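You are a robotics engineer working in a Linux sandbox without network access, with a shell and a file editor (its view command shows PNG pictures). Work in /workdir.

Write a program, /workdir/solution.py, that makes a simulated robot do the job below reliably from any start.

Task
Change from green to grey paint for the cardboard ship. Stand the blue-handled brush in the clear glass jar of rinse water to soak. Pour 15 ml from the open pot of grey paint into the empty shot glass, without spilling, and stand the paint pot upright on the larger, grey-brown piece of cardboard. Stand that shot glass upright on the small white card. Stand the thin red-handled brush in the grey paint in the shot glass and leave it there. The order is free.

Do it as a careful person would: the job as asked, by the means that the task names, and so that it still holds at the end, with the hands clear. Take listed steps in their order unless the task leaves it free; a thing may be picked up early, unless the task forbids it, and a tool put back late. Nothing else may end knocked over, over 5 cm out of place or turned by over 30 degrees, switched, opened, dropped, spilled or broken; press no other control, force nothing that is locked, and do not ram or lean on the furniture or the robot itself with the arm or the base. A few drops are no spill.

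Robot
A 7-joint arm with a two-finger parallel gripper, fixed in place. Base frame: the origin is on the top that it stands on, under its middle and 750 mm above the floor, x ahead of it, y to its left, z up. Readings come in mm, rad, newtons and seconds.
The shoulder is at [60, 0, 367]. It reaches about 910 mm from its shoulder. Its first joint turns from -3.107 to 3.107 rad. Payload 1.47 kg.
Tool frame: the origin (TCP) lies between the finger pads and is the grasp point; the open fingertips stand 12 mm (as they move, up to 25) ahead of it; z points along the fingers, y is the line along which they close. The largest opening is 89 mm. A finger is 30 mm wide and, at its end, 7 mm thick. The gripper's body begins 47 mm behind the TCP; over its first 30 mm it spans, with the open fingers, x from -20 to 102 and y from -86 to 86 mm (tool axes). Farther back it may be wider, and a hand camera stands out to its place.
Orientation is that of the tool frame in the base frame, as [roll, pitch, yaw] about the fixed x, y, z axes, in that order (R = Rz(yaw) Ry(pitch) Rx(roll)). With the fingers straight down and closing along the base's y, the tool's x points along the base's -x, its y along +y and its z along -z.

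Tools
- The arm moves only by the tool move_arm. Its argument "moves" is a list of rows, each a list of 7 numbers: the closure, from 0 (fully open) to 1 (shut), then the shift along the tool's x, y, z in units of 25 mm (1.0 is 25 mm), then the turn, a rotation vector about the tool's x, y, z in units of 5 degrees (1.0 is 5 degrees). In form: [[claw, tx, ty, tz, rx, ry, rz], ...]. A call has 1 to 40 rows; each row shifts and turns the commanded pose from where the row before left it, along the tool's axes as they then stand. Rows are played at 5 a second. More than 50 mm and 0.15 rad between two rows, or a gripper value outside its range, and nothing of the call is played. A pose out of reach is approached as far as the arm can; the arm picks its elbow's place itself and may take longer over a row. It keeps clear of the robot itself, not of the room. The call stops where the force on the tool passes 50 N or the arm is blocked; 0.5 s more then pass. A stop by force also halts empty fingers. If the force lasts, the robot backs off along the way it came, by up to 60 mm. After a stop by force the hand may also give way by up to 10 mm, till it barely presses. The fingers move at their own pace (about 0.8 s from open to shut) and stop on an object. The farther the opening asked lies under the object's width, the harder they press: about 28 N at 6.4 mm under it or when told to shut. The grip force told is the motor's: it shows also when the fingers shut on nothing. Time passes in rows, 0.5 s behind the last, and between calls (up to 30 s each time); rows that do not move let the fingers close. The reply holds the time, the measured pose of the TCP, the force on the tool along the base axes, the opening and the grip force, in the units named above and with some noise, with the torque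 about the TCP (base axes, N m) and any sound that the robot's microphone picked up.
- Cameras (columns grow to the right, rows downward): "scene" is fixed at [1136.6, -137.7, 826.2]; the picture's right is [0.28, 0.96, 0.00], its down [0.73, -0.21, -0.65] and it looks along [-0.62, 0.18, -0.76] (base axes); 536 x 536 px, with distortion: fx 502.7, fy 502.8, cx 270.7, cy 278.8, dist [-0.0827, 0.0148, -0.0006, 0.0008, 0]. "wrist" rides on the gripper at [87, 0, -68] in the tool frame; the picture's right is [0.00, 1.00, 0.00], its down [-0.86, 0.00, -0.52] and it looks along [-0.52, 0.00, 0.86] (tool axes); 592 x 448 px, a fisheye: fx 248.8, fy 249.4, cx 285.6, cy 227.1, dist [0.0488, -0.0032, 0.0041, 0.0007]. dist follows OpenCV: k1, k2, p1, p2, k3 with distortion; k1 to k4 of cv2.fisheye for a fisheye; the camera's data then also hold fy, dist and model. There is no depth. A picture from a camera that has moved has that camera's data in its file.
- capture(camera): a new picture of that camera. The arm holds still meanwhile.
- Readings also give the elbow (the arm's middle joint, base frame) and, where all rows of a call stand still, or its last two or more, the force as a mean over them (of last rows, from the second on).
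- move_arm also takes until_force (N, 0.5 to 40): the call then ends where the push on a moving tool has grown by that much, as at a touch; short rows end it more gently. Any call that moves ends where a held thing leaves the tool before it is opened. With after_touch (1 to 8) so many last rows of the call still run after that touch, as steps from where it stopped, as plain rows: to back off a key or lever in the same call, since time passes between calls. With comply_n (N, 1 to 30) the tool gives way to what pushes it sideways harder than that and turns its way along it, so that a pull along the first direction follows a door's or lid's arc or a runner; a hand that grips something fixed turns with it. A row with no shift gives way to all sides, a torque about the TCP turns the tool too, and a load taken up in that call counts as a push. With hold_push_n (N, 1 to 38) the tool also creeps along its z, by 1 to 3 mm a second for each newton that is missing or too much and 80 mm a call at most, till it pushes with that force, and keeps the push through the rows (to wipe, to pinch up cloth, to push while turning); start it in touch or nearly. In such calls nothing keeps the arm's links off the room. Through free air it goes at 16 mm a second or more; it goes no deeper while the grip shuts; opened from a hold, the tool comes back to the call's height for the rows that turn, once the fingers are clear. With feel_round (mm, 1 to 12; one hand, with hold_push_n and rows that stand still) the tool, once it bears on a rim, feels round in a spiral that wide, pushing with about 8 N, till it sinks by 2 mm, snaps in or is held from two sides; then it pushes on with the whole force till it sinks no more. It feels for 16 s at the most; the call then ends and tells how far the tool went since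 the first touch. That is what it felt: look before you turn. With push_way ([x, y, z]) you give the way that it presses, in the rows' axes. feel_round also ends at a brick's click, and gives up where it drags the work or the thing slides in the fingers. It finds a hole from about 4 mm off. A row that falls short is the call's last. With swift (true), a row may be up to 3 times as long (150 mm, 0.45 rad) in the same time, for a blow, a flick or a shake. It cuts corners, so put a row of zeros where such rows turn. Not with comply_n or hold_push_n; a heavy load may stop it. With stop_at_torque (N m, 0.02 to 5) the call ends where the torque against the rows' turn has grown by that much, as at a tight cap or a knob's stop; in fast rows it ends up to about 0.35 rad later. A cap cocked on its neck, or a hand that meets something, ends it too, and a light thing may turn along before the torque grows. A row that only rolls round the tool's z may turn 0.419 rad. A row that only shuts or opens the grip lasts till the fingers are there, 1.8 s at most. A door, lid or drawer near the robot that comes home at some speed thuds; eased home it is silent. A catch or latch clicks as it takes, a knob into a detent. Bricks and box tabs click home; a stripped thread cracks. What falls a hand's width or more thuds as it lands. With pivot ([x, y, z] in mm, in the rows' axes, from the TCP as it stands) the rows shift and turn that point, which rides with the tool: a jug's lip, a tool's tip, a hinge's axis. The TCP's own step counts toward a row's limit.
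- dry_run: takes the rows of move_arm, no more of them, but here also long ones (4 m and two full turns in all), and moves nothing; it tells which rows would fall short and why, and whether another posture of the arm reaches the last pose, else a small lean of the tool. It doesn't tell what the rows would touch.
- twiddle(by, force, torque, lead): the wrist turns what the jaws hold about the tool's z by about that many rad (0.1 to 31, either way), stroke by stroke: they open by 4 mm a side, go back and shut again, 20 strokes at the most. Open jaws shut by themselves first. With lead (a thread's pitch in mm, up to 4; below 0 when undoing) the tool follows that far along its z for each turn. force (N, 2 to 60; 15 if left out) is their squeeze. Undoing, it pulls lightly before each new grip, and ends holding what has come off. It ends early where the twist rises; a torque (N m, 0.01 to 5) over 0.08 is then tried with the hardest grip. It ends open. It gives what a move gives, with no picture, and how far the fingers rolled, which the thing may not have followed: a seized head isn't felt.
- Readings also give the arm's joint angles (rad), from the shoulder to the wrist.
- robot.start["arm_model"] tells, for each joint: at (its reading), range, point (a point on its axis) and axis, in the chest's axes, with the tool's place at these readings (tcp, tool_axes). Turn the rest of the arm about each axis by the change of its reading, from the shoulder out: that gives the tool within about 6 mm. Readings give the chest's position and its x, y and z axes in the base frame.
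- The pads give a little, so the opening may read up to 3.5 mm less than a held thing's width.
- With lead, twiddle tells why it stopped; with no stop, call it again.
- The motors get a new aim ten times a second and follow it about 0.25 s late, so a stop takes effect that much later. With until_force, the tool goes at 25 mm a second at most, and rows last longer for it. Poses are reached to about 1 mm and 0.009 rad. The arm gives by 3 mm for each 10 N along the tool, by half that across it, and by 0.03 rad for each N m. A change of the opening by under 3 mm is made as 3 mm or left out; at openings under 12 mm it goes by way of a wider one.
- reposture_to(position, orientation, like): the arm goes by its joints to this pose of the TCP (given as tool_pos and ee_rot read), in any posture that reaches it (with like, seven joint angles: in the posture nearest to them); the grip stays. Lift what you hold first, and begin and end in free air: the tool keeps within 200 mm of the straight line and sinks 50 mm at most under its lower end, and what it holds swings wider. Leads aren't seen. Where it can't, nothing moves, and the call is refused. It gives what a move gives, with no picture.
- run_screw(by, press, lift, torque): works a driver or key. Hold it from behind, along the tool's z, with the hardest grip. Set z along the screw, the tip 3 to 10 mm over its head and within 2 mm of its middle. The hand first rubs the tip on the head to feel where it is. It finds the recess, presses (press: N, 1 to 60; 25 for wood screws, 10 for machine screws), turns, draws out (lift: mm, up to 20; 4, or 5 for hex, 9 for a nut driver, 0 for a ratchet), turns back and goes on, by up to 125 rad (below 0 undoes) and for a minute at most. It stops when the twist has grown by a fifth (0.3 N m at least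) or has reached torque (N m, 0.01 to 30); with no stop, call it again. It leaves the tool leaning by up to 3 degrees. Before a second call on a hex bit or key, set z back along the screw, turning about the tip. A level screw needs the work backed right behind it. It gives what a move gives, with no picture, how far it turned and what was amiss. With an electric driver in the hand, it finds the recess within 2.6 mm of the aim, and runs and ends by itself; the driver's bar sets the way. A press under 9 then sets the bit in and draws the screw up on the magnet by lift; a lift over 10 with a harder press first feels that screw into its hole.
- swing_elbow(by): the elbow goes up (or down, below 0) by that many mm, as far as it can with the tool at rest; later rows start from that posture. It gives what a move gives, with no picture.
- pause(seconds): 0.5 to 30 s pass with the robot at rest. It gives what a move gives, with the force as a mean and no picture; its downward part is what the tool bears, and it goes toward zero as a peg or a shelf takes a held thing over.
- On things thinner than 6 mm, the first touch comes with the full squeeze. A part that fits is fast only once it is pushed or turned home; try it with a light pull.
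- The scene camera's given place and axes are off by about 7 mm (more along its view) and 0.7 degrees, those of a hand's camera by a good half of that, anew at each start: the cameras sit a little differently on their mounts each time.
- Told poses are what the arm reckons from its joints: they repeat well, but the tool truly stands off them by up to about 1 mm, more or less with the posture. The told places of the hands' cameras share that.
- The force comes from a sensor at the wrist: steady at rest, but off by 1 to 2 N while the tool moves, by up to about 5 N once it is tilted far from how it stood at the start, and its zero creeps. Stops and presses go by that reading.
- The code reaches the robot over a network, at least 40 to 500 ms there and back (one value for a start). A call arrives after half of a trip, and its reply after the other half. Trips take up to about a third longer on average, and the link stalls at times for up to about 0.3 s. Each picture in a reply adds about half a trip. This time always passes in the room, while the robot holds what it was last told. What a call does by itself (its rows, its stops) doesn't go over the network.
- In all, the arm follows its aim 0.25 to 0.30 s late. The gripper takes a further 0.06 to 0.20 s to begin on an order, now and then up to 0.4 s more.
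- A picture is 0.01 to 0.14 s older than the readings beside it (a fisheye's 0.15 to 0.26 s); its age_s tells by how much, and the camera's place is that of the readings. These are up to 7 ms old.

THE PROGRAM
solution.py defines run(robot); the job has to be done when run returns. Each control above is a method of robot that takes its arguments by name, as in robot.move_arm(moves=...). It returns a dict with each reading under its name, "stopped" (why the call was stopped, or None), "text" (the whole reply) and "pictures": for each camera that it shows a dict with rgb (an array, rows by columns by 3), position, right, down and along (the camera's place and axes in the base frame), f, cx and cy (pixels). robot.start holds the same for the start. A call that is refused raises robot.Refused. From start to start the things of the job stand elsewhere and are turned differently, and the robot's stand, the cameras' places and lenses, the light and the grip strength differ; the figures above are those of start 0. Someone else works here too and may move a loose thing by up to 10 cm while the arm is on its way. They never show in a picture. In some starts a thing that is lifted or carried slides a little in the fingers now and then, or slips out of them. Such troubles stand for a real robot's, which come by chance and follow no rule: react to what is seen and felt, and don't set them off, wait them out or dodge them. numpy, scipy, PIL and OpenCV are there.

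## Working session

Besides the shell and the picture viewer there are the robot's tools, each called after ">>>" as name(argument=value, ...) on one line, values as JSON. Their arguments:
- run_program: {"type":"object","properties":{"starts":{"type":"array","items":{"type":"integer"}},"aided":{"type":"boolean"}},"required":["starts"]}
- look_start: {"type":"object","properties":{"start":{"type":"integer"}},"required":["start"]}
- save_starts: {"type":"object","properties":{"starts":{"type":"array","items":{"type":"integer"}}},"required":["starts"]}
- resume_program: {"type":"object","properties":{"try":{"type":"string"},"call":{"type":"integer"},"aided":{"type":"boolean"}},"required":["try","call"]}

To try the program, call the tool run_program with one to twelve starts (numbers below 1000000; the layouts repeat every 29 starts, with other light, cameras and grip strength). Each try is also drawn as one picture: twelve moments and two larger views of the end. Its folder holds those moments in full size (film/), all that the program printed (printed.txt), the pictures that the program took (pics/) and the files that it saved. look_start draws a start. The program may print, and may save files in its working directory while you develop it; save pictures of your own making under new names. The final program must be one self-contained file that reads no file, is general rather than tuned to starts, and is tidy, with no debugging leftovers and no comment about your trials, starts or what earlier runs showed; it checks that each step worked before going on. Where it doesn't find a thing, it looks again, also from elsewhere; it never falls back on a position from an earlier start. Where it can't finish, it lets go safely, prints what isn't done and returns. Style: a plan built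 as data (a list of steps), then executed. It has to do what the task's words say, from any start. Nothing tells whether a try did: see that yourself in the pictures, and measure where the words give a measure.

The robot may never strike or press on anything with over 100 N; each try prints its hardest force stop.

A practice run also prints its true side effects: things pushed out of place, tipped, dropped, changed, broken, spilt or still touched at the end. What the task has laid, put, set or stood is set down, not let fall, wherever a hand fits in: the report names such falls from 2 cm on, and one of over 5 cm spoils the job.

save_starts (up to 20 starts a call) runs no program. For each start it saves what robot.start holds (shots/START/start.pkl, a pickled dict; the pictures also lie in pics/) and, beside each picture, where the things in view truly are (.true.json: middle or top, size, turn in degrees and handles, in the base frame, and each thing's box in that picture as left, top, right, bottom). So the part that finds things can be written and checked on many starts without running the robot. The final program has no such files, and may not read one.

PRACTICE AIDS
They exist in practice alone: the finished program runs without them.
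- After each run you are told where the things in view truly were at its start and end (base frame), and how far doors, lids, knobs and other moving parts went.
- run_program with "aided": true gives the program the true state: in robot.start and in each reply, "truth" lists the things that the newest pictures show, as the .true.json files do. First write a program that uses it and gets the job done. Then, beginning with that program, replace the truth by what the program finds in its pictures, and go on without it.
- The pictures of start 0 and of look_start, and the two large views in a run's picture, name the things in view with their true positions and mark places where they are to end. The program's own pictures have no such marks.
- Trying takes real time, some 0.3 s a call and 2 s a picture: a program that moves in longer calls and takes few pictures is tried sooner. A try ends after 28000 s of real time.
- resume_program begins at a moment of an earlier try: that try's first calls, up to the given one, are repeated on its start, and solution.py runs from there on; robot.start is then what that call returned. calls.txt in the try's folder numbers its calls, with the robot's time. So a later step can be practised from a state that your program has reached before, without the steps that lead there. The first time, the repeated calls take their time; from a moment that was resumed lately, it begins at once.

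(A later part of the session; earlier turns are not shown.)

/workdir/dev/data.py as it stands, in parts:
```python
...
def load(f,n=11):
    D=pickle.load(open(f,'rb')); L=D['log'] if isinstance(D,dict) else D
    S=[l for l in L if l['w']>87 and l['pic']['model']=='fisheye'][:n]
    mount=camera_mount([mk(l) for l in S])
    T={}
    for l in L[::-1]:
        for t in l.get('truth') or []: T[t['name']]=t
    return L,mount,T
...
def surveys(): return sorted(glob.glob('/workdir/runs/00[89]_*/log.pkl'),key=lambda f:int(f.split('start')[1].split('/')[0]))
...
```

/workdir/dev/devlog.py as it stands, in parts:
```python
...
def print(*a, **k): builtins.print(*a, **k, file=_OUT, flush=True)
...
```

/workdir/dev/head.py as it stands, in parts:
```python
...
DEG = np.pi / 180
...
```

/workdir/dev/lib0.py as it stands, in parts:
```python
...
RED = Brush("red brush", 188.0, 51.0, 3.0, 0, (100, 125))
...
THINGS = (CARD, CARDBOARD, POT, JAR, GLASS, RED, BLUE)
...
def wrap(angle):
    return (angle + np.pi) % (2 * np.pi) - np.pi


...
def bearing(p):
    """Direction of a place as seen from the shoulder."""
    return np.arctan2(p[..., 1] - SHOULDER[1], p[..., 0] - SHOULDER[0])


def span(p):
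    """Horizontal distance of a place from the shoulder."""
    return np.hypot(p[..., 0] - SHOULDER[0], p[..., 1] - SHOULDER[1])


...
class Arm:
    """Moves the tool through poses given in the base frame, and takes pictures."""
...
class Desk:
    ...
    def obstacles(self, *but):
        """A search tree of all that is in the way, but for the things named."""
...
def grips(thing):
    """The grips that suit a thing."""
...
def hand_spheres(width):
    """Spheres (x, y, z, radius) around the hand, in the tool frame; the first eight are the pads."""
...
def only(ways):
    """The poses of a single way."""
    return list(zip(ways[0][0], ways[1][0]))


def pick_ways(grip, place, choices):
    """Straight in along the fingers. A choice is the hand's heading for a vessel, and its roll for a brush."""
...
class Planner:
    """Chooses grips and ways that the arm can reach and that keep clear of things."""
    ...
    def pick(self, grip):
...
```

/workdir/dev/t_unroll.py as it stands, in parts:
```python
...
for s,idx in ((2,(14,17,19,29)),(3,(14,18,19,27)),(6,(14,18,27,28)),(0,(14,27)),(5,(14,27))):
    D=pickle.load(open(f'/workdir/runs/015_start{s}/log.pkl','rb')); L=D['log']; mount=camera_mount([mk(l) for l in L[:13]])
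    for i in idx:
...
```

```bash
cd /workdir && cat dev/parts/70_job.py; cat dev/devlog.py; cat dev/t_plan.py
```

```text
# ---------------------------------------------------------------- the steps

def shifted(thing, before, after):
    """How far the farthest part of a thing has come."""
    distance = np.linalg.norm((after.centre - before.centre)[:2])
    if isinstance(thing, Vessel):
        return distance
    folds = 2 if isinstance(thing, Sheet) else 1
    return distance + thing.length / 2 * abs(wrap(folds * (after.heading - before.heading))) / folds


def dip(peak, hold):
    """The pot's tilts, row by row: from its rest briskly to near the peak, slowly up to it, and back after the hold."""
    return np.r_[np.linspace(REST, peak - 12, 2 + int((peak - 12 - REST) / 5))[1:], peak - np.arange(10, -1, -2),
                 [peak] * round(5 * hold), np.linspace(peak, REST, 2 + int((peak - REST) / 6))[1:]]


class Job:
    """The steps of the job. Each raises Trouble where it did not work, and may then be run again."""

    def __init__(self, robot):
        self.arm, self.desk, self.planner, self.way = Arm(robot), None, None, None
        self.grip = self.first_grip = None      # how the load sits now, and how it was taken
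        self.surveys, self.poured, self.tilt = 0, 0.0, 50.0

    # ------------------------------------------------------------ looking

    def survey(self):
        self.arm.open_to(OPENING)
        self.surveys += 1
        return survey(self.arm, (0, 9, -9)[(self.surveys - 1) % 3] * DEG)

    def find_things(self):
        views, heading = self.survey()
        self.desk = Desk(views, heading)
        self.planner = Planner(self.arm, self.desk)
        for thing in THINGS:
            self.desk.note(thing, find(thing, views, polar(430, heading, 0), 520, 2.0, self.desk.may_hold))
        print('  scores', [round(self.desk.places[thing].score, 2) for thing in THINGS])
        for thing in THINGS:
            if self.desk.places[thing].score < SURE:
                self.search(thing)

    def look(self):
        """Takes a picture, and learns from it of free room and of how the load sits in the hand."""
        view = self.arm.look()
        self.desk.carve(view)
        if self.grip:
            if not self.loaded():
                raise Trouble(f"the {self.grip.thing.name} is not in the hand")
            grip, score = (seat_vessel if isinstance(self.grip.thing, Vessel) else seat_brush)(view, self.first_grip)
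            self.grip = grip if score > 0.12 else self.grip
            print('  seat', (grip.foot - self.first_grip.foot).round(1), round(score, 2), self.arm.width, DEVG(self))
        return view

    def spot(self, thing, views, half=115, slack=0):
        """Notes where the pictures show the thing, if farther than slack from its known place; tells whether they do."""
        known = self.desk.places[thing]
        place = find(thing, views, known.centre, half, 1.5 if half < 200 else 2.0, self.desk.may_hold)
        print('  spot', thing.name, round(place.score, 2), round(shifted(thing, known, place), 1), DEV(thing, place))
        if place.score >= SURE and shifted(thing, known, place) >= slack:
            self.desk.note(thing, place)
        return place.score >= SURE

    def search(self, thing):
        """Looks for a thing from above, from one side after another, and with an empty hand all over the desk."""
        centre, views = self.desk.places[thing].centre, []
        for aside in (0, 90, -90):
            self.travel(self.planner.viewpoint(centre + aside * level(bearing(centre) + np.pi / 2), self.grip))
            views.append(self.look())
            if self.spot(thing, views, 280 if isinstance(thing, Brush) else 130):
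                return
        if not self.grip:
            self.travel(self.planner.viewpoint(self.desk.centre + 130 * UP, None))
            if self.spot(thing, self.survey()[0], 700):
                return
        raise Trouble(f"the {thing.name} is not in sight")

    # ------------------------------------------------------------ moving, taking and leaving things

    def travel(self, way):
        print('  way', round(way.cost), round(min(way.gap, 99)), way.q.round(1), end=' ')
        self.way = way
        self.arm.travel(self.planner.route(way, self.grip), way.start)
        print(np.abs(self.arm.q - way.q).max().round(2))

    def come_to(self, thing, plan, slack=0):
        """Goes to the start of a planned way and looks; plans anew until the thing is where the plan has it."""
        for _ in range(4):
            before, way = self.desk.places[thing], plan()
            self.travel(way)
            if not self.spot(thing, [self.look()], slack=slack):
                self.search(thing)
            elif shifted(thing, before, self.desk.places[thing]) < 20:
                return way
        raise Trouble(f"the {thing.name} is not where the hand expects it")

    def loaded(self):
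        """Whether the opening fits the thing that the hand should hold."""
        return abs(self.arm.width - 2 * self.grip.thing.radius) < 3.5

    def firm(self):
        """Whether a vessel in the hand has not slid far."""
        return isinstance(self.grip.thing, Brush) or np.linalg.norm(self.grip.foot - self.first_grip.foot) < 14

    def need_firm(self):
        if not self.firm():
            raise Trouble(f"the {self.grip.thing.name} has slid in the fingers")

    def take(self, thing, *uses):
        """Picks a thing up, with a grip that suits what is to be done with it."""
        if self.grip:
            return
        arm, places, grip = self.arm, self.desk.places, None

        def plan():
            nonlocal grip
            grip = self.planner.grip(thing, *uses)[0]
            return self.planner.pick(grip)

        arm.open_to(thing.gape)
        if places[thing].score < SURE:
            self.search(thing)
            arm.open_to(thing.gape)
        way = self.come_to(thing, plan)
        poses = only(pick_ways(grip, places[thing], way.choice))
        p, frame = poses[-1]
        if isinstance(thing, Vessel):
            before = places[thing]
            arm.go(p - 60 * frame[:, 2], step=25)
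            if not self.spot(thing, [self.look()], slack=5) or places[thing] is not before:
                arm.follow(poses[:1])
                raise Trouble(f"the {thing.name} has moved")
            arm.go(p, step=15)
        else:
            arm.follow(poses[:-1] + [(p + 8 * UP, frame)], step=30)
            touched = arm.touch(p - 6 * UP, 5)
            print('  touch', touched, (arm.p - p).round(1), arm.width)
            arm.go(at(p, min(arm.p[2], p[2]) + 1.2))
        arm.open_to(0)
        self.grip = self.first_grip = grip
        print('  grip', arm.width, (arm.p - p).round(1), DEVG(self), round(grip.cost))
        if not self.loaded():
            self.let_go(thing.gape)
            arm.follow(poses[:1], step=25)
            raise Trouble(f"the fingers did not close on the {thing.name}")
        arm.go(arm.aim[0] + 25 * UP, step=8)
        if isinstance(thing, Vessel):
            self.look()
            self.need_firm()

    def let_go(self, opening):
        self.arm.open_to(opening)
        self.grip = None

    def lower(self, p, frame):
        """Lowers the load until it meets what is under it, about at the pose, lets it go and backs away."""
        arm, grip = self.arm, self.grip
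        arm.go(p + 18 * UP, frame, step=20)
        touched = arm.touch(p - 15 * UP, 3)
        print('  touch', touched, (arm.p - p).round(1), DEVG(self))
        if not touched or not self.loaded():
            raise Trouble(f"the {grip.thing.name} did not come to rest")
        if isinstance(grip.thing, Vessel):
            self.desk.note(grip.thing, Sighting(arm.p + arm.frame @ grip.foot, 0.0, 1.0))
        self.let_go(grip.thing.gape)
        arm.go(arm.p - 120 * frame[:, 2], step=25)

    def set_down(self, spot, way):
        """Stands the vessel in the hand on a spot, from the start of a way there, and sees where it stands."""
        vessel = self.grip.thing
        _, over, _, down = only(place_ways(self.grip, spot, way.choice))
        self.arm.go(*over, step=25)
        self.lower(*down)
        view = self.look()
        if not self.spot(vessel, [view]):
            self.search(vessel)
        return view

    def put_back(self):
        """Returns the load to where it was taken from."""
        way = self.planner.pick(self.grip)
        self.travel(way)
        p, frame = only(pick_ways(self.grip, self.desk.places[self.grip.thing], way.choice))[-1]
        self.arm.go(p + 60 * UP, step=25)
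        self.lower(p, frame)

    # ------------------------------------------------------------ the steps of the plan

    def ready_glass(self):
        spot = self.planner.pouring_place(grips(POT)[1])
        if spot is not self.desk.places[GLASS] or self.grip:
            self.take(GLASS, lambda grip: self.planner.place(grip, spot))
            way = self.planner.place(self.grip, spot)
            self.travel(way)
            self.look()
            self.set_down(spot, way)

    def gauge(self):
        """Sees how much paint is in the glass under the pot's lip."""
        before, view = self.desk.places[GLASS], self.look()
        if not self.spot(GLASS, [view], 20) or shifted(GLASS, before, self.desk.places[GLASS]) > 8:
            raise Trouble("the shot glass has moved")
        height, score = paint_level(view, self.desk.places[GLASS].centre)
        if score > 0.13:
            self.poured = millilitres(height)
        elif self.poured > 6:
            raise Trouble("the paint in the shot glass is not in sight")
        print('  poured', round(self.tilt, 1), round(self.poured, 1), round(score, 2))
        return self.poured

    def pour(self, amount):
        """Tips the pot again and again, each time farther and for less long, and gauges the paint in between."""
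        arm, places = self.arm, self.desk.places
        self.take(POT, lambda grip: self.planner.pour(grip, places[GLASS]),
                  lambda grip: self.planner.place(grip, places[CARDBOARD], CARDBOARD))
        heading = self.come_to(GLASS, lambda: self.planner.pour(self.grip, places[GLASS])).choice[0, 0]

        def tilted(angles):
            return [pour_pose(self.grip, places[GLASS], heading, angle * DEG) for angle in angles]

        arm.follow(tilted([0]), step=25)
        try:
            arm.follow(tilted(np.linspace(0, REST, 8)))
            while (missing := amount - self.gauge()) > 0.4:
                self.need_firm()
                hold, step, lead = (np.interp(missing, DOSES[:, 0], column) for column in DOSES.T[1:])
                self.tilt += step
                beyond = max(self.tilt + lead - STEEPEST, 0)
                if beyond > 20:
                    raise Trouble("no more paint comes from the pot")
                arm.follow(tilted(dip(self.tilt + lead - beyond, hold + 0.15 * beyond)))
        finally:
            now = np.arccos(min(1, arm.frame[2] @ self.grip.axes[:, 2])) / DEG
            arm.attempt(tilted(np.linspace(now, 0, 2 + int(now / 6))[1:]))

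    def stand_on(self, vessel, sheet):
        places = self.desk.places

        def plan(grip):
            return self.planner.place(grip, places[sheet], sheet)

        if self.grip or outside(sheet, places[sheet], places[vessel].centre) > -vessel.radius:
            self.take(vessel, plan)
            way = self.come_to(sheet, lambda: plan(self.grip))
            view = self.set_down(Sighting(at(places[sheet].centre, sheet.top), 0.0, 1.0), way)
            if not self.spot(sheet, [view], slack=12):
                self.search(sheet)
        print('  inside', outside(sheet, places[sheet], places[vessel].centre).round(1))
        if outside(sheet, places[sheet], places[vessel].centre) > -vessel.radius:
            raise Trouble(f"the {vessel.name} does not stand well on the {sheet.name}")

    def stand_in(self, brush, vessel):
        arm, places = self.arm, self.desk.places
        self.take(brush, lambda grip: self.planner.stand(grip, vessel))
        way = self.come_to(vessel, lambda: self.planner.stand(self.grip, vessel), slack=7)

        def poses():
            return only(stand_ways(self.grip, vessel, places[vessel], way.choice))[1:]

        arm.go(*poses()[0], step=25)
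        self.look()
        over, inside, leant, away = poses()
        arm.follow([over, (inside[0] + 20 * UP, inside[1])], step=12, until_force=3)
        touched = arm.touch(inside[0] - 7 * UP, 2.5)
        lift = (arm.p[2] - inside[0][2] + 2) * UP
        print('  touch', touched, (arm.p - inside[0]).round(1), DEVG(self))
        if not touched or not self.loaded():
            raise Trouble(f"the {brush.name} did not meet the floor of the {vessel.name}")
        arm.follow([(inside[0] + lift, inside[1]), (leant[0] + lift, leant[1])], swing=0.05)
        self.let_go(RELEASE)
        self.desk.stand(brush, resting(brush, vessel, places[vessel], way.choice[0, 1]))
        arm.go(away[0] + lift, step=20)
        if not stands_in(self.look(), brush, vessel, places[vessel]):
            self.travel(self.planner.viewpoint(places[vessel].centre + vessel.top * UP, None))
            if not stands_in(self.look(), brush, vessel, places[vessel]):
                self.desk.lose(brush, places[vessel].centre)
                raise Trouble(f"the {brush.name} does not stand in the {vessel.name}")

    def withdraw(self):
        self.travel(self.planner.viewpoint(polar(480, bearing(self.arm.p), 150), None))

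    # ------------------------------------------------------------ trying, and giving up

    def recover(self):
        """After trouble: notes a load that is gone, and puts down one that has slid far."""
        if self.way:
            self.planner.failed.append(self.way.start[0])
        if self.grip:
            self.arm.open_to(0)
            if not self.loaded():
                self.desk.lose(self.grip.thing, self.arm.p)
                self.grip = None
            elif not self.firm():
                self.put_back()

    def carry_out(self, step, arguments):
        """Tries a step until it has worked; tells whether it has."""
        for attempt in range(ATTEMPTS):
            try:
                if attempt:
                    self.recover()
                step(self, *arguments)
                return True
            except (Trouble, self.arm.robot.Refused) as trouble:
                print(f"  {trouble}")
        return False

    def give_up(self):
        """Puts down what the hand holds, and takes the hand away."""
        if self.grip:
            self.put_back()
        if self.desk:
            self.withdraw()


PLAN = [
    ("find the things on the desk", Job.find_things, ()),
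    ("have the shot glass where it can be poured into", Job.ready_glass, ()),
    ("pour 15 ml of grey paint into the shot glass", Job.pour, (15.0,)),
    ("stand the paint pot on the cardboard", Job.stand_on, (POT, CARDBOARD)),
    ("stand the shot glass on the white card", Job.stand_on, (GLASS, CARD)),
    ("stand the blue brush in the rinse jar", Job.stand_in, (BLUE, JAR)),
    ("stand the red brush in the shot glass", Job.stand_in, (RED, GLASS)),
    ("take the hand away", Job.withdraw, ()),
]


def run(robot):
    job = Job(robot)
    for number, (label, step, arguments) in enumerate(PLAN):
        print(label)
        if not job.carry_out(step, arguments):
            job.carry_out(Job.give_up, ())
            for label, _, _ in PLAN[number:]:
                print(f"NOT DONE: {label}")
            return
    print(f"Done, with about {job.poured:.1f} ml of paint in the shot glass.")

# ---- development logging
import pickle, time, sys, traceback
import builtins
_OUT = open('dev.txt', 'w')
def print(*a, **k): builtins.print(*a, **k, file=_OUT, flush=True)
LOG = []; TAG = ['']; TRUTH = {}
def _wrap(robot):
    class W:
        start = robot.start; Refused = robot.Refused; calls = 0
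        def __getattr__(s, name):
            f = getattr(robot, name)
            def g(**k):
                r = f(**k); W.calls += 1
                if isinstance(r, dict):
                    if 'tool_pos' in r: W.last = r
                    for t in r.get('truth') or []:
                        old = TRUTH.get(t['name']); TRUTH[t['name']] = t
                    W.trace.append(dict(n=W.calls, name=name, tag=TAG[0], truth=r.get('truth'), **{a: r.get(a) for a in ('clock','tool_pos','ee_rot','gripper_width','force','stopped','joint angles')}))
                    if r.get('stopped') and 'as was asked' not in r['stopped']: print('  [stop]', W.calls, r['stopped'])
                    if name == 'capture':
                        l = W.last
                        LOG.append(dict(pic=list(r['pictures'].values())[0], p=np.array(l['tool_pos'], float), R=Rotation.from_euler('xyz', l['ee_rot']).as_matrix(), w=l['gripper_width'], truth=r.get('truth'), q=l['joint angles'], tag=sys._getframe(2).f_code.co_name + '/' + sys._getframe(3).f_code.co_name, n=W.calls))
                return r
            return g
    W.last = robot.start; W.trace = []
    return W()
_run = run
def run(robot):
    w = _wrap(robot); t0 = time.process_time()
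    try: _run(w)
    except Exception as e: builtins.print('EXC', repr(e), [f'{f.name}:{f.lineno}' for f in traceback.extract_tb(e.__traceback__)[2:]])
    builtins.print(' | '.join(x.strip() for x in open('dev.txt') if x.startswith(('  the ', '  no ', 'NOT', 'Done'))))
    builtins.print('cpu', round(time.process_time() - t0), 'calls', w.calls, 'pics', len(LOG))
    pickle.dump(dict(log=LOG, start=robot.start, trace=w.trace), open('log.pkl', 'wb'))
NAME={POT:'grey paint pot',GLASS:'empty shot glass',JAR:'rinse jar',CARD:'white name card',CARDBOARD:'cardboard test panel',RED:'round paint brush',BLUE:'flat paint brush'}
def DEV(thing, place):
    t = TRUTH.get(NAME[thing])
    return '' if t is None else f"err {(place.centre[:2] - t['centre'][:2]).round(1)}"
def DEVG(job):
    g, a = job.grip, job.arm; t = TRUTH.get(NAME[g.thing])
    if t is None: return ''
    axis = a.frame @ g.axes[:, 2]; mid = a.p + a.frame @ g.foot + axis * (g.thing.top if isinstance(g.thing, Vessel) else g.thing.length) / 2
    tilt = np.arccos(axis[2]) / DEG; tilt = tilt if isinstance(g.thing, Vessel) else abs(90 - tilt)
    return f"inhand {((t['centre'] - mid) @ a.frame).round(1)} tilt {t['tilt']} vs {tilt:.0f}"
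from data import *
import lib0, os
def desc(g): 
    f=g.axes.T; return f"p{np.arcsin(-f[2,2])/DEG:.0f} h{-(g.axes.T@g.foot)[2]:.0f}"
def wd(w,pl): return f"{w.cost:.0f}/g{min(w.gap,99):.0f}/{wrap(w.choice[0,0]-bearing(pl.centre))/DEG:.0f}"
fs=surveys()[int(sys.argv[1])::int(sys.argv[2])]
for f in fs:
    t0=time.time(); c=f.replace('log.pkl','desk.pkl')
    if not os.path.exists(c):
        d,V,T=mkdesk(f); D=pickle.load(open(f,'rb')); S=D['start'] if isinstance(D,dict) and 'start' in D else pickle.load(open('/workdir/runs/013_start4/log.pkl','rb'))['start']; S.pop('pictures'); pickle.dump((d,S),open(c,'wb'))
    d,S=pickle.load(open(c,'rb'))
    d.places={next(t for t in THINGS if t.name==k.name):v for k,v in d.places.items()}; d.trees={}
    class R: start=S
    P=Planner(Arm(R),d); pl=d.places
    o=f.split('start')[1].split('/')[0]
    here=P.pour(grips(POT)[1],pl[GLASS]); o+=f" stay@{span(pl[GLASS].centre):.0f} {here.cost:.0f}/g{min(here.gap,99):.0f}"
    spot=P.pouring_place(grips(POT)[1])
    if spot is not pl[GLASS]: o+=' MOVE'; d.note(GLASS,spot)
    g,c=P.grip(POT,lambda g:P.pour(g,pl[GLASS]),lambda g:P.place(g,pl[CARDBOARD],CARDBOARD))
    o+=f" POT {desc(g)} {wd(P.pick(g),pl[POT])} pour {wd(P.pour(g,pl[GLASS]),pl[GLASS])} put {wd(P.place(g,pl[CARDBOARD],CARDBOARD),pl[CARDBOARD])}"
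    d.note(POT,Sighting(pl[CARDBOARD].centre,0,1))
    g,c=P.grip(GLASS,lambda g:P.place(g,pl[CARD],CARD)); w=P.place(g,pl[CARD],CARD)
    o+=f" |GL {desc(g)} {wd(P.pick(g),pl[GLASS])} {wd(w,pl[CARD])}"
    d.note(GLASS,Sighting(pl[CARD].centre+at(w.choice[0,1:],2),0,1))
    for b,v in ((BLUE,JAR),(RED,GLASS)):
        g,c=P.grip(b,lambda g:P.stand(g,v)); w=P.stand(g,v); k=P.pick(g)
        o+=f" |{b.name[:3]} {desc(g)} {k.cost:.0f}/g{min(k.gap,99):.0f} {wd(w,pl[v])},{wrap(w.choice[0,1]-bearing(pl[v].centre))/DEG:.0f}"
        d.stand(b,resting(b,v,pl[v],w.choice[0,1]))
    print(o,f'{time.time()-t0:.0f}s',flush=True)
```

```bash
cd /workdir && cat dev/parts/20_view.py dev/parts/25_calib.py dev/parts/30_find.py dev/parts/35_level.py; cat dev/data.py; cat dev/t_trace.py; cat dev/show.py; ls runs | tail -40
```

```text
# ---------------------------------------------------------------- pictures

class View:
    """A picture together with the camera that took it."""

    def __init__(self, picture, p, frame, width, mount):
        self.p, self.frame, self.width = p, frame, width
        self.rgb = np.asarray(picture["rgb"], np.float32)
        u, _, v = np.linalg.svd(np.array([picture["right"], picture["down"], picture["along"]], float))
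        self.axes = u @ v
        self.focus = np.array([picture["f"], picture.get("fy", picture["f"])])
        self.middle = np.array([picture["cx"], picture["cy"]])
        self.dist = np.array(picture["dist"], float)
        self.log = np.log(cv2.GaussianBlur(self.rgb, (0, 0), 0.7) + 8)
        red, green, blue = np.moveaxis(self.log, -1, 0)
        yellow = green - blue - 0.6 * np.abs(red - green - 0.1)
        plain = (yellow > 0.22) & (green > 3.5)
        self.wood = yellow / (np.percentile(yellow[plain], 60) if plain.sum() > 500 else 0.36)
        self.wood_shade = np.median(self.rgb[plain, 1]) if plain.sum() > 500 else 130.0
        self.green, self.red = green - np.maximum(red, blue), red - np.maximum(green, blue)
        self.seat(mount)

    def project(self, points):
        q = (np.asarray(points, float) - self.place) @ self.axes.T
        r = np.hypot(q[..., 0], q[..., 1]) + 1e-9
        t = np.arctan2(r, q[..., 2])
        gain = t * np.polyval([*self.dist[3::-1], 1], t * t) / r
        uv = q[..., :2] * gain[..., None] * self.focus + self.middle
        uv[t > 1.1] = -1000
        return uv

    def hide(self, low, high):
        """Marks a box, given in the tool's axes, as blocking the sight."""
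        ticks = [np.linspace(a, b, 6) for a, b in zip(low, high)]
        uv = self.project(self.p + np.stack(np.meshgrid(*ticks), -1).reshape(-1, 3) @ self.frame.T)
        uv = uv[uv[:, 0] > -999]
        if len(uv) > 2:
            cv2.fillConvexPoly(self.clear, cv2.convexHull(uv.round().astype(np.int32)), 0)

    def seat(self, mount):
        """Sets the camera's place on the hand, and masks the hand in the picture."""
        self.place = self.p + self.frame @ mount
        self.clear = np.ones(self.rgb.shape[:2], np.float32)
        self.clear[int(self.project([self.p + self.frame @ (22, 0, -40.5)])[0, 1]):] = 0
        half, tip = self.width / 2, fingertip(self.width)
        for s in (1, -1):
            self.hide((-17, s * (half - 1), tip - 38), (17, s * (half + 12), tip + 2))
            self.hide((-18, s * half, tip - 60), (20, s * (half + 24), tip - 34))
            self.hide((-16, s * half, tip - 75), (20, s * (half + 45), tip - 54))

    def read(self, points, *layers):
        """The layers' values at points in space, followed by where those points are in sight."""
        uv = self.project(points).astype(np.float32)
        shape, count = uv.shape[:-1], uv.size // 2
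        flat = np.resize(uv, (-(-count // 1024), 1024, 2))
        values = []
        for layer in layers + (self.clear,):
            taken = cv2.remap(layer, flat, None, cv2.INTER_LINEAR)
            values.append(taken.reshape((-1,) + layer.shape[2:])[:count].reshape(shape + layer.shape[2:]))
        return (*values[:-1], values[-1] > 0.99)


def lattice(centre, half, step, z):
    """A square of points at one height; rows run along x and columns along y."""
    ticks = np.arange(-half, half + step / 2, step)
    x, y = np.meshgrid(centre[0] + ticks, centre[1] + ticks, indexing="ij")
    return np.stack([x, y, np.full_like(x, z)], -1)


def camera_mount(views):
    """Where the camera truly sits in the tool frame, from the outline of the open fingers."""
    view = views[-1]
    bright = np.minimum(np.max([view.rgb.mean(2) for view in views], 0), np.float32(90))
    edge, outward, half = [], [], view.width / 2 + 0.7
    for s in (1, -1):
        for run_, normal in (([(x, s * half, 12) for x in np.linspace(-12, 11, 12)], (0, -0.7 * s, 0.7)),
                             ([(-15, s * half, z) for z in np.linspace(-16, 9, 12)], (-0.7, -0.7 * s, 0)),
                             ([(15, s * (half + y), 12) for y in np.linspace(3, 5.5, 8)], (0.7, 0, 0.7)),
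                             ([(15, s * (half + 7), z) for z in np.linspace(1, 9, 6)], (0.7, 0.7 * s, 0))):
            edge += run_
            outward += [normal] * len(run_)
    edge, outward = view.p + np.array(edge) @ view.frame.T, np.array(outward) @ view.frame.T
    best = np.zeros(3)
    for step, count, gap in ((1.5, 9, 1.5), (0.5, 4, 0.7), (0.15, 5, 0.4)):
        ticks = step * np.arange(-count, count + 1)
        shifts = best + np.stack(np.meshgrid(ticks, ticks, ticks), -1).reshape(-1, 3)
        seen = edge - (shifts @ view.axes)[:, None]
        contrast = view.read(seen + gap * outward, bright)[0] - view.read(seen - gap * outward, bright)[0]
        best = shifts[np.argmax(contrast.mean(1))]
    return (view.place + best @ view.axes - view.p) @ view.frame


# ---------------------------------------------------------------- finding things

def disc(radius):
    size = 2 * max(1, int(round(radius))) + 1
    return cv2.getStructuringElement(cv2.MORPH_ELLIPSE, (size, size))


def ring_kernel(radius, step):
    ticks = step * np.arange(-int(radius / step) - 2, int(radius / step) + 3)
    kernel = np.maximum(0, 1 - np.abs(np.hypot(ticks[:, None], ticks) - radius) / step)
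    return (kernel / kernel.sum()).astype(np.float32)


def smear(image, kernel):
    return cv2.filter2D(np.asarray(image, np.float32), -1, kernel, borderType=cv2.BORDER_CONSTANT)


def ramp(value, low, high):
    return np.clip((value - low) / (high - low), 0, 1)


def fuse(views, grid, evidence, reach=480):
    """The mean over the views of evidence(view, grid) -> (values, seen); near views count more."""
    total, weights = np.zeros((2,) + grid.shape[:2], np.float32)
    for view in views:
        distance = np.linalg.norm(grid[..., :2] - view.place[:2], axis=-1)
        near = distance < reach
        if near.sum() < 100:
            continue
        box = ndimage.find_objects(near.astype(np.int8))[0]
        values, seen = evidence(view, grid[box])
        weight = seen * np.maximum(1 - distance[box] / reach, 0)
        total[box] += weight * values
        weights[box] += weight
    return total / np.maximum(weights, 0.3), weights > 0.1


def vessel_evidence(thing, step, slack):
    """Scores places by a thin rim of the vessel's size, bright for the pot and dark for glass, and by what is under it."""
    def evidence(view, grid):
        shade, seen = view.read(grid + thing.top * UP, view.log[..., 1].copy())
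        hat = cv2.MORPH_TOPHAT if thing is POT else cv2.MORPH_BLACKHAT
        line = ramp(cv2.morphologyEx(shade, hat, disc(4.5 / step)), 0.03, 0.22) * seen
        on, inside, outside = (ring_kernel(thing.rim + d, step) for d in (0, -6, 7))
        shown = smear(seen, on)
        rim = smear(line, on) / np.maximum(shown, 0.5) - 0.5 * (smear(line, inside) + smear(line, outside))
        rim = cv2.dilate(rim, disc(slack / step))
        green, red, wood, _ = view.read(grid + 0.4 * thing.top * UP, view.green, view.red, view.wood)
        core = disc(0.45 * thing.radius / step) / disc(0.45 * thing.radius / step).sum()
        if thing is POT:
            body = smear(ramp(wood, 0.6, 0.3) * ramp(green, 0.2, 0.08) * ramp(red, 0.5, 0.3), core) ** 2
        elif thing is GLASS:
            capped = view.read(grid + thing.top * UP, view.red)[0]
            body = smear(ramp(green, 0.3, 0.15) * ramp(capped, 0.5, 0.35), core) ** 2
        else:
            body = smear(ramp(green, -0.08, 0.06), core)
        lit = smear(ramp(shade - np.log(view.wood_shade + 8), -1.2, -0.8) * seen, outside) / np.maximum(smear(seen, outside), 0.3)
        return np.maximum(rim, 0) * body * lit ** 2, shown > 0.55
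    return evidence


def rim_contrast(thing, view, shade, centres, around):
    """How clearly a rim shows around each of the centres."""
    sign = 1 if thing is POT else -1
    (on, seen), (inner, _), (outer, clear) = (view.read(centres[:, None] + (thing.rim + d) * around, shade) for d in (0, -2.2, 2.4))
    line = np.minimum(sign * (on - inner), sign * (on - outer) + 0.1)
    return (np.clip(line, 0, 0.7) * (seen & clear)).mean(1)


def centre_rim(thing, view, centre):
    """The rim's centre from one near picture, to a fraction of a millimetre."""
    shade, around = np.log(view.rgb.mean(2) + 25), level(np.arange(0, 360, 6) * DEG)
    for step, count in ((0.7, 6), (0.15, 5)):
        centres = lattice(centre, step * count, step, centre[2]).reshape(-1, 3)
        centre = centres[np.argmax(rim_contrast(thing, view, shade, centres + thing.top * UP, around))]
    return centre


def find_vessel(thing, views, centre, half, step, may_hold):
    grid = lattice(centre, half + 2 * thing.radius, step, centre[2])
    score = fuse(views, grid, vessel_evidence(thing, step, 4 if len(views) > 1 else 1))[0] * may_hold(thing, grid)
    score = cv2.GaussianBlur(score, (0, 0), 0.7)
    best = np.unravel_index(np.argmax(score), score.shape)
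    return Sighting(centre_rim(thing, views[0], grid[best]) if len(views) == 1 else grid[best], 0.0, float(score[best]))


def box_kernel(length, width, heading, step):
    reach = int(np.hypot(length, width) / 2 / step) + 1
    ticks = step * np.arange(-reach, reach + 1)
    along = ticks[:, None] * np.cos(heading) + ticks * np.sin(heading)
    across = ticks * np.cos(heading) - ticks[:, None] * np.sin(heading)
    return np.maximum(np.abs(along) - length / 2, np.abs(across) - width / 2)


def find_sheet(thing, views, centre, half, step, may_hold):
    """A rectangle of the sheet's size that is plain and not wood, with wood around it."""
    step = 2.25 * step
    grid = lattice(centre, half + thing.length / 2, step, thing.top)

    def woody(view, points):
        wood, seen = view.read(points, view.wood)
        return ramp(wood, 0.15, 0.6), seen

    def papery(view, points):
        log, wood, seen = view.read(points, view.log, view.wood)
        rough = cv2.morphologyEx(log[..., 1], cv2.MORPH_GRADIENT, disc(1))
        pale = log[..., 1] - np.log(view.wood_shade + 8)
        tone = ramp(pale, -0.05, 0.15) if thing is CARD else ramp(pale, 0.45, 0.25) * ramp(pale, -1.3, -0.9)
        return ramp(wood, 0.6, 0.3) * ramp(rough, 0.22, 0.1) * tone, seen

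    (wood, seen), (paper, _) = fuse(views, grid, woody), fuse(views, grid, papery)
    best, possible = Sighting(at(centre, 0), 0.0, -1.0), may_hold(thing, grid)
    for heading in np.arange(0, 180, 5) * DEG:
        outside = box_kernel(thing.length + 24, thing.width + 24, heading, step) + 12
        parts = [part / part.sum() for part in (outside < -4, (outside > -9) & (outside < 0), (outside > 0) & (outside < 9))]
        filled = smear(paper, parts[0]) / np.maximum(smear(seen, parts[0]), 0.7)
        border = (smear(wood, parts[2]) / np.maximum(smear(seen, parts[2]), 0.6)
                  - smear(wood, parts[1]) / np.maximum(smear(seen, parts[1]), 0.6))
        score = filled * border * possible
        peak = np.unravel_index(np.argmax(score), score.shape)
        if score[peak] > best.score:
            best = Sighting(at(grid[peak], 0), heading, float(score[peak]))
    return best


def handle_hue(thing, view):
    """How far the colour of the brush's handle stands out over the other two."""
    return view.log[..., thing.channel] - np.maximum(view.log[..., 1], view.log[..., 2 - thing.channel])


def find_brush(thing, views, centre, half, step, may_hold):
    """A thin line of the handle's colour and length, with the head at one end and nothing at the other."""
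    grid = lattice(centre, half + thing.length / 2, step, thing.radius)

    def coloured(view, points):
        tint, sight = view.read(points, ramp(handle_hue(thing, view), 0.25, 0.6))
        return cv2.dilate(tint, disc(1)) if len(views) > 1 else tint, sight

    def darker(view, points):
        log, wood, sight = view.read(points, view.log, view.wood)
        dark = cv2.morphologyEx(log[..., 1], cv2.MORPH_BLACKHAT, disc(9 / step))
        plain = cv2.morphologyEx(wood, cv2.MORPH_BLACKHAT, disc(9 / step))
        return np.maximum(ramp(dark, 0.15, 0.45), ramp(plain, 0.15, 0.5)), sight

    (colour, seen), (head, _) = fuse(views, grid, coloured), fuse(views, grid, darker)

    def sample(layer, points):
        return ndimage.map_coordinates(layer, np.moveaxis((points - grid[0, 0])[..., :2] / step, -1, 0), order=1)

    thin = colour - cv2.morphologyEx(colour, cv2.MORPH_OPEN, disc(10 / step))
    labels, _ = ndimage.label((thin > 0.3) & may_hold(thing, grid), np.ones((3, 3)))
    best = Sighting(at(centre, 0), 0.0, 0.0)
    for label in np.flatnonzero(np.bincount(labels.ravel()) * step ** 2 > 100)[1:]:
        points = grid[labels == label]
        for _ in range(3):
            middle = points.mean(0)
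            axis = np.linalg.svd(points - middle, full_matrices=False)[2][0]
            offsets = grid - middle
            beside = np.abs(offsets @ np.cross(UP, axis)) < thing.radius + 3
            points = grid[beside & (thin > 0.3) & (np.abs(offsets @ axis) < thing.length - thing.head)]
        for way in (axis, -axis):
            along = np.arange(-thing.length - 20, thing.length + 20, 1.0)
            line = middle + along[:, None] * way
            handle, length = int(thing.length - thing.head), int(thing.length)
            on = sample(seen.astype(np.float32), line)
            tint, mark = sample(thin, line), sample(head, line) * (1 - sample(colour, line))
            fit = (np.correlate((2 * tint - 0.8) * on, np.r_[-np.ones(10), np.ones(handle), -np.ones(length - handle + 10)])
                   + np.correlate(2 * mark * on, np.r_[-np.ones(10), np.zeros(handle), np.ones(length - handle), -np.ones(10)]))
            first = int(np.argmax(fit))
            score = fit[first] / (1.2 * handle + 2.8 * thing.head + 16)
            if score > best.score and tint[first + 10:first + 10 + handle].mean() > 0.35:
                best = Sighting(at(line[first + 10] + (thing.length - 1) / 2 * way, 0), np.arctan2(way[1], way[0]), score)
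    return best


def find(thing, views, centre, half, step, may_hold):
    finder = {Vessel: find_vessel, Sheet: find_sheet, Brush: find_brush}[type(thing)]
    return finder(thing, views, centre, half, step, may_hold)


# ---------------------------------------------------------------- the paint in the glass

def bore(z):
    """The inner radius of the glass at a height."""
    return np.interp(z, (GLASS.floor, GLASS.top), (GLASS.floor_radius, GLASS.mouth))


def millilitres(z):
    low, high = GLASS.floor_radius, bore(z)
    return np.pi / 3000 * (z - GLASS.floor) * (low * low + low * high + high * high)


def paint_level(view, centre):
    """The height at which a disc as wide as the glass best fits the grey seen through its mouth, and how well."""
    heights = np.arange(GLASS.floor + 2, GLASS.top - 3, 0.25)
    shifts = lattice((0, 0), 0.6, 0.3, 0).reshape(-1, 1, 1, 3)
    around = level(np.arange(0, 360, 5) * DEG)
    edge = centre + shifts + heights[:, None, None] * UP + (bore(heights) - 0.3)[:, None, None] * around
    sight = view.place - edge
    through = edge + sight * ((centre[2] + GLASS.top - edge[..., 2]) / sight[..., 2])[..., None] - centre
    grey = (view.rgb[..., 2] - view.rgb[..., 0]) / (cv2.blur(view.rgb.mean(2), (9, 9)) + 10)
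    (inner, _), (outer, seen) = (view.read(edge + d * around, cv2.GaussianBlur(grey, (0, 0), 0.6)) for d in (-0.7, 0.7))
    seen &= np.hypot(through[..., 0], through[..., 1]) < GLASS.mouth - 2
    score = ((inner - outer) * seen).sum(-1) / np.maximum(seen.sum(-1), 20) * (1 - 0.25 * (shifts[..., 0, :] ** 2).sum(-1))
    best = np.unravel_index(np.argmax(score), score.shape)
    return heights[best[1]], score[best]


import sys,pickle,glob,json,time; sys.path.insert(0,'/workdir/dev')
from lib0 import *
from mont import *
np.set_printoptions(precision=2,suppress=True,linewidth=170)
def mk(l,mount=MOUNT,m=2):
    return View(l['pic'],l['p'],l['R'],l['w'],mount)
def load(f,n=11):
    D=pickle.load(open(f,'rb')); L=D['log'] if isinstance(D,dict) else D
    S=[l for l in L if l['w']>87 and l['pic']['model']=='fisheye'][:n]
    mount=camera_mount([mk(l) for l in S])
    T={}
    for l in L[::-1]:
        for t in l.get('truth') or []: T[t['name']]=t
    return L,mount,T
def bgr(x): return np.uint8(np.clip(x,0,255))[...,::-1].copy()
NAME={POT:'grey paint pot',GLASS:'empty shot glass',JAR:'rinse jar',CARD:'white name card',CARDBOARD:'cardboard test panel',RED:'round paint brush',BLUE:'flat paint brush'}
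def err(th,s,t):
    e=np.linalg.norm(s.centre[:2]-t['centre'][:2]); a=0
    if isinstance(th,Brush): a=wrap(s.heading-t['yaw']*DEG)/DEG
    if isinstance(th,Sheet): a=wrap(2*(s.heading-t['yaw']*DEG))/2/DEG
    return e,a
def truth_sighting(t): return Sighting(at(t['centre'],0),t.get('yaw',0)*DEG,1.0)
def surveys(): return sorted(glob.glob('/workdir/runs/00[89]_*/log.pkl'),key=lambda f:int(f.split('start')[1].split('/')[0]))
def mkdesk(f):
    L,mount,T=load(f); V=[mk(l,mount) for l in L[:11]]
    d=Desk(V,np.mean([bearing(v.p) for v in V[5:]]))
    for th in THINGS: d.note(th,truth_sighting(T[NAME[th]]))
    return d,V,T
from data import *
def events(f):
    D=pickle.load(open(f,'rb')); last={}; print('==',f.split('/')[-2])
    held=None; rel=None; names=set(NAME.values())
    for t in D['trace']:
        if t['tool_pos'] is None: continue
        p=np.array(t['tool_pos']); R=Rotation.from_euler('xyz',t['ee_rot']).as_matrix(); w=t['gripper_width']
        if t['stopped'] and 'as was asked' not in t['stopped']: print('   stop',t['n'],t['clock'],t['stopped'][:110])
        seen={x['name']:x for x in t['truth'] or []}
        near=[(np.linalg.norm(np.array(x['centre'])-p),k) for k,x in seen.items() if k in names and 'card' not in k and ((40<w<46 and 'brush' not in k and np.linalg.norm(np.array(x['centre'])-p)<50) or (2<w<12 and 'brush' in k and np.linalg.norm(np.array(x['centre'])-p)<100))]
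        h=min(near)[1] if near else (held if held not in seen and (40<w<46 or 2<w<12) else None)
        if h!=held: rel=None
        for k,x in seen.items():
            c=np.array(x['centre'])
            if k==h:
                r=(c-p)@R
                if rel is not None and np.linalg.norm(r-rel)>2.2: print('   slide',t['n'],t['clock'],t['name'],k,rel.round(1),'->',r.round(1),'w',w,'z',p[2],'tilt',x['tilt'])
                if rel is None or np.linalg.norm(r-rel)>2.2: rel=r
            elif k in last and np.linalg.norm(c-last[k][0])>4 and not (k==held and t['name']=='move_arm' and np.linalg.norm(c-last[k][0])<25):
                print('   moved',t['n'],t['clock'],t['name'],k,last[k][0],last[k][1],'->',c,x.get('yaw'),'tilt',x['tilt'],'d',np.linalg.norm(c-last[k][0]).round(),'tcp',last[k][3].round(),np.linalg.norm(last[k][3]-last[k][0]).round(),'->',p.round(),np.linalg.norm(p-last[k][0]).round(),'last seen',last[k][2],'w',w)
            last[k]=(c,x.get('yaw'),t['n'],p)
        held=h
for r in sys.argv[1:]:
    for f in sorted(glob.glob(f'/workdir/runs/{r}*/log.pkl')): events(f)
from data import *
D=pickle.load(open(glob.glob(f'/workdir/runs/{sys.argv[1]}*/log.pkl')[0],'rb')); L=D['log']
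if len(sys.argv)==2: print([(i,l['tag'].split('/')[1] if l['tag'].startswith('look/') else l['tag'],l['n']) for i,l in enumerate(L)][13:])
else:
    idx=[int(a) for a in sys.argv[4:]]; mont([bgr(L[i]['pic']['rgb']) for i in idx],int(sys.argv[2]),'/workdir/view/a.png',float(sys.argv[3]),idx)
003_start0
004_start16
005_start16
006_start1
006_start8
007_start1
007_start8
008_start1
008_start11
008_start12
008_start18
008_start20
008_start22
008_start3
008_start9
009_start0
009_start10
009_start13
009_start14
009_start15
009_start2
009_start4
009_start5
009_start6
009_start7
009_start8
010_start8
011_start4
012_start4
013_start4
014_start4
015_start0
015_start1
015_start2
015_start3
015_start5
015_start6
016_start1
017_start1
```

```bash
cd /workdir && ls; ls shots | head -40; cat dev/mont.py; cat > dev/t_red.py <<'E'
from data import *
import os
for s in sys.argv[1:]:
    f=[x for x in surveys() if x.endswith(f'start{s}/log.pkl')][0]; c=f.replace('log.pkl','desk.pkl')
    d,S=pickle.load(open(c,'rb'))
    d.places={next(t for t in THINGS if t.name==k.name):v for k,v in d.places.items()}; d.trees={}
    class R: start=S
    P=Planner(Arm(R),d); pl=d.places
    print('start',s,pl[RED].centre,span(pl[RED].centre).round(),(wrap(pl[RED].heading-bearing(pl[RED].centre))/DEG).round())
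    tree=d.obstacles(RED)
    for g in grips(RED):
        w=P.pick(g); p,fr=only(pick_ways(g,pl[RED],w.choice))[-1]
        sp=hand_spheres(32); c=p+sp[:,:3]@fr.T; dist,i=tree.query(c); k=np.argmin(dist-sp[:,3])
        print('  ',g.cost,round(w.cost),round(w.gap),(w.choice/DEG).round(),w.q.round(1),'sphere',sp[k],'hits',tree.data[i[k]].round(),(dist-sp[:,3]).min().round())
E
cd dev && python t_red.py 22 18 1 10 12 15 13 8
```

```text
dev
pics
runs
shots
solution.py
start0
view
0
1
10
11
12
13
14
15
16
17
18
19
2
20
21
22
23
24
25
26
27
28
29
3
30
31
32
33
34
35
36
37
38
39
4
5
6
7
8
9
import cv2, numpy as np, sys
def mont(files, cols, out, scale=1.0, labels=None):
    ims=[cv2.imread(f) if isinstance(f,str) else f for f in files]
    ims=[cv2.resize(i,None,fx=scale,fy=scale,interpolation=cv2.INTER_CUBIC if scale>1 else cv2.INTER_AREA) if scale!=1 else i.copy() for i in ims]
    h=max(i.shape[0] for i in ims); w=max(i.shape[1] for i in ims)
    rows=(len(ims)+cols-1)//cols
    M=np.zeros((rows*h,cols*w,3),np.uint8)
    for k,i in enumerate(ims):
        if labels is not None: cv2.putText(i,str(labels[k]),(5,20),0,0.6,(0,0,255),2)
        M[k//cols*h:k//cols*h+i.shape[0],k%cols*w:k%cols*w+i.shape[1]]=i
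    cv2.imwrite(out,M)
def grid(im,half,res):
    im=im[...,::-1].copy()
    for t in range(-half,half+1,5):
        k=int((t+half)/res); L=12 if t%10==0 else 6
        cv2.line(im,(k,im.shape[0]),(k,im.shape[0]-L),(0,0,255),1); cv2.line(im,(0,k),(L,k),(0,0,255),1)
    return im
start 22 [398.  94.   0.] 351.0 -63.0
   0.0 332 -13 [[14.]] [ 0.4  0.2 -0.   2.4 -0.1  0.8 -1.9] sphere [  0.  -56.4 -72.   18. ] hits [368.  75. 104.] -13.0
   0.0 359 -15 [[14.]] [ 0.4  0.2 -0.   2.4 -0.1  0.8 -1.8] sphere [  0.   -43.   -40.41  19.  ] hits [361.  96.  72.] -15.0
   24.0 353 -14 [[14.]] [ 0.5  0.2 -0.   2.4 -0.4  0.8 -1.6] sphere [  0.  -56.4 -72.   18. ] hits [368.  82. 112.] -14.0
   24.0 356 -15 [[14.]] [ 0.6  0.2 -0.   2.5 -0.4  0.8 -1.5] sphere [  0.   -43.   -40.41  19.  ] hits [361.  96.  72.] -15.0
   44.0 367 -15 [[14.]] [ 0.6  0.2 -0.   2.5 -0.6  0.8 -1.3] sphere [  0.  -56.4 -72.   18. ] hits [354.  89. 104.] -14.0
   44.0 310 -13 [[0.]] [ 0.6 -0.1 -0.   2.8 -0.8  0.5 -1. ] sphere [  0.   -43.   -40.41  19.  ] hits [340.  96.  72.] -13.0
start 18 [ 158. -235.    0.] 255.0 -1.0
   0.0 235 -5 [[-14.]] [-1.4 -0.3  0.   3.   0.5  0.6  2.5] sphere [ 94.   7. -76.  23.] hits [ 102. -130.  103.] -4.0
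   0.0 463 -19 [[14.]] [-0.9 -0.4 -0.   3.  -0.4  0.6 -2.5] sphere [ 94.   7. -76.  23.] hits [ 138. -107.   92.] -19.0
   24.0 1438 -16 [[-7.]] [-1.1 -0.6 -0.4  3.1 -0.1  0.3  3. ] sphere [ 94.   7. -76.  23.] hits [ 114. -130.   82.] -13.0
   24.0 1502 -20 [[-7.]] [-2.1 -1.4  1.3  3.1  1.6  1.4  2.1] sphere [ 94.  -7. -76.  23.] hits [  90. -118.   82.] -18.0
   44.0 467 -19 [[7.]] [-1.7 -0.5  0.5  3.1 -2.2 -0.2 -1. ] sphere [ 94.   7. -76.  23.] hits [ 126. -118.   60.] -19.0
   44.0 496 -20 [[-7.]] [-0.8 -0.5 -0.5  3.1  2.6 -0.2  0.4] sphere [  55.    0. -100.   25.] hits [ 102. -130.  103.] -20.0
start 1 [291. 124.   0.] 262.0 72.0
   0.0 115 2 [[-14.]] [ 0.5 -0.  -0.1  2.7  0.1  0.7  1.7] sphere [ 94.   7. -76.  23.] hits [324.   4.  96.] 2.0
   0.0 422 -19 [[-7.]] [ 0.4 -0.2  0.   2.8  0.   0.6  1.7] sphere [ 94.  -7. -76.  23.] hits [331.   4.  96.] -19.0
   24.0 288 -10 [[-14.]] [ 0.2 -0.   0.   2.7  0.3  0.7  1.4] sphere [ 94.   7. -76.  23.] hits [324.   4.  80.] -3.0
   24.0 447 -21 [[-7.]] [ 0.2 -0.2  0.   2.8  0.4  0.6  1.3] sphere [ 94.   7. -76.  23.] hits [317.  -3.  80.] -20.0
   44.0 412 -19 [[-7.]] [ 0.1 -0.1  0.   2.8  0.6  0.7  1. ] sphere [ 94.   7. -76.  23.] hits [310.   4.  64.] -17.0
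   44.0 400 -17 [[-14.]] [ 0.2  0.  -0.2  2.7  0.5  0.8  1.1] sphere [ 94.   7. -76.  23.] hits [317. -17.  64.] -16.0
start 10 [221. -52.   0.] 169.0 89.0
   0.0 76 17 [[-14.]] [-0.3 -0.3 -0.   3.  -0.   0.7  1.6] sphere [  0.   56.4 -72.   18. ] hits [156. -45. 120.] 17.0
   0.0 81 12 [[-14.]] [-0.5 -0.3  0.   3.  -0.   0.7  1.5] sphere [ 94.  -7. -76.  23.] hits [ 233. -199.   80.] 12.0
   24.0 75 11 [[-14.]] [-0.3 -0.3 -0.2  2.9  0.1  0.8  1.3] sphere [ 94.  -7. -76.  23.] hits [ 212. -178.   50.] 11.0
   24.0 88 5 [[-14.]] [-0.5 -0.3 -0.2  2.9  0.1  0.8  1.2] sphere [ 94.  -7. -76.  23.] hits [ 226. -192.   64.] 5.0
   44.0 158 0 [[-7.]] [-0.8 -0.3  0.   3.   0.4  0.8  0.8] sphere [ 94.  -7. -76.  23.] hits [ 212. -178.   50.] -0.0
   44.0 260 -8 [[-7.]] [-0.9 -0.3  0.   2.9  0.4  0.8  0.7] sphere [ 94.  -7. -76.  23.] hits [ 191. -199.   50.] -8.0
start 12 [256.  25.   0.] 198.0 -103.0
   0.0 47 41 [[14.]] [ 0.2 -0.2 -0.1  2.9  0.   0.7 -1.4] sphere [  0.  -56.4 -72.   18. ] hits [156.  12. 120.] 55.0
   0.0 42 41 [[14.]] [ 0.3 -0.2 -0.1  2.9  0.1  0.7 -1.3] sphere [  0.   56.4 -72.   18. ] hits [392.  88.  50.] 57.0
   24.0 38 45 [[7.]] [ 0.3 -0.3 -0.   2.9 -0.2  0.7 -1. ] sphere [  0.  -56.4 -72.   18. ] hits [150.  45. 103.] 45.0
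   24.0 30 48 [[7.]] [ 0.4 -0.3 -0.   2.9 -0.2  0.7 -0.9] sphere [  0.  -56.4 -72.   18. ] hits [150.  68. 103.] 48.0
   44.0 19 47 [[7.]] [ 0.5 -0.2 -0.   2.8 -0.3  0.8 -0.7] sphere [  0.  -56.4 -72.   18. ] hits [150.  57. 103.] 47.0
   44.0 15 38 [[0.]] [ 0.7 -0.2 -0.   2.9 -0.4  0.8 -0.5] sphere [  0.  -56.4 -72.   18. ] hits [150.  80.  92.] 38.0
start 15 [403.  85.   0.] 353.0 -25.0
   0.0 45 11 [[14.]] [ 0.3  0.1  0.1  2.5 -0.3  0.7 -2.3] sphere [  0.  -56.4 -72.   18. ] hits [370.  38. 120.] 11.0
   0.0 150 -1 [[14.]] [ 0.3  0.1  0.1  2.6 -0.3  0.7 -2.2] sphere [  0.  -56.4 -72.   18. ] hits [356.  52. 120.] -1.0
   24.0 54 8 [[14.]] [ 0.5  0.  -0.   2.7 -0.7  0.5 -1.9] sphere [  0.  -56.4 -72.   18. ] hits [370.  38. 120.] 8.0
   24.0 190 -3 [[14.]] [ 0.5 -0.  -0.   2.7 -0.7  0.5 -1.9] sphere [  0.  -56.4 -72.   18. ] hits [356.  52. 120.] -3.0
   44.0 138 0 [[14.]] [ 0.5 -0.  -0.   2.8 -1.1  0.5 -1.5] sphere [  0.  -56.4 -72.   18. ] hits [356.  45. 104.] 0.0
   44.0 338 -13 [[14.]] [ 0.6 -0.1 -0.   2.8 -1.   0.5 -1.5] sphere [  0.  -56.4 -72.   18. ] hits [342.  59. 104.] -13.0
start 13 [240. -81.   0.] 197.0 -118.0
   0.0 49 41 [[14.]] [-0.4 -0.2 -0.2  2.9  0.1  0.7 -1.3] sphere [  0.  -56.4 -72.   18. ] hits [163. -31. 120.] 49.0
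   0.0 43 41 [[14.]] [-0.3 -0.2 -0.2  2.9  0.1  0.7 -1.2] sphere [  0.  -56.4 -72.   18. ] hits [163. -31. 120.] 65.0
   24.0 34 43 [[7.]] [-0.5 -0.3  0.2  2.9 -0.1  0.7 -0.9] sphere [  0.  -56.4 -72.   18. ] hits [163. -31. 120.] 43.0
   24.0 23 54 [[7.]] [-0.4 -0.2  0.2  2.9 -0.1  0.7 -0.8] sphere [  0.  -56.4 -72.   18. ] hits [163. -24. 120.] 62.0
   44.0 13 51 [[0.]] [-0.  -0.2 -0.   2.9 -0.3  0.8 -0.4] sphere [  0.  -56.4 -72.   18. ] hits [163. -17. 120.] 51.0
   44.0 12 61 [[0.]] [ 0.  -0.1 -0.   2.8 -0.3  0.8 -0.4] sphere [  0.  -56.4 -72.   18. ] hits [163.  -3. 120.] 70.0
start 8 [ 184. -137.    0.] 185.0 -145.0
   0.0 285 -7 [[14.]] [-1.1 -0.3  0.   3.   0.3  0.7 -1.1] sphere [  0.   56.4 -72.   18. ] hits [ 163. -219.   80.] -7.0
   0.0 142 2 [[7.]] [-0.9 -0.4  0.   3.1  0.2  0.6 -0.8] sphere [-47.   0. -86.  21.] hits [ 150. -130.  114.] 2.0
   24.0 223 -5 [[14.]] [-0.9 -0.2 -0.1  2.8  0.   0.8 -0.8] sphere [  0.    43.   -40.41  19.  ] hits [ 163. -198.   50.] -5.0
   24.0 45 8 [[7.]] [-0.8 -0.2  0.   2.9 -0.   0.7 -0.6] sphere [  0.   56.4 -72.   18. ] hits [ 191. -233.   88.] 8.0
   44.0 41 6 [[7.]] [-0.8 -0.1  0.1  2.7 -0.1  0.9 -0.4] sphere [  0.   56.4 -72.   18. ] hits [ 191. -226.   72.] 6.0
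   44.0 10 26 [[0.]] [-0.7 -0.1  0.1  2.7 -0.2  0.9 -0.2] sphere [  0.    43.   -40.41  19.  ] hits [ 184. -219.   56.] 26.0
```

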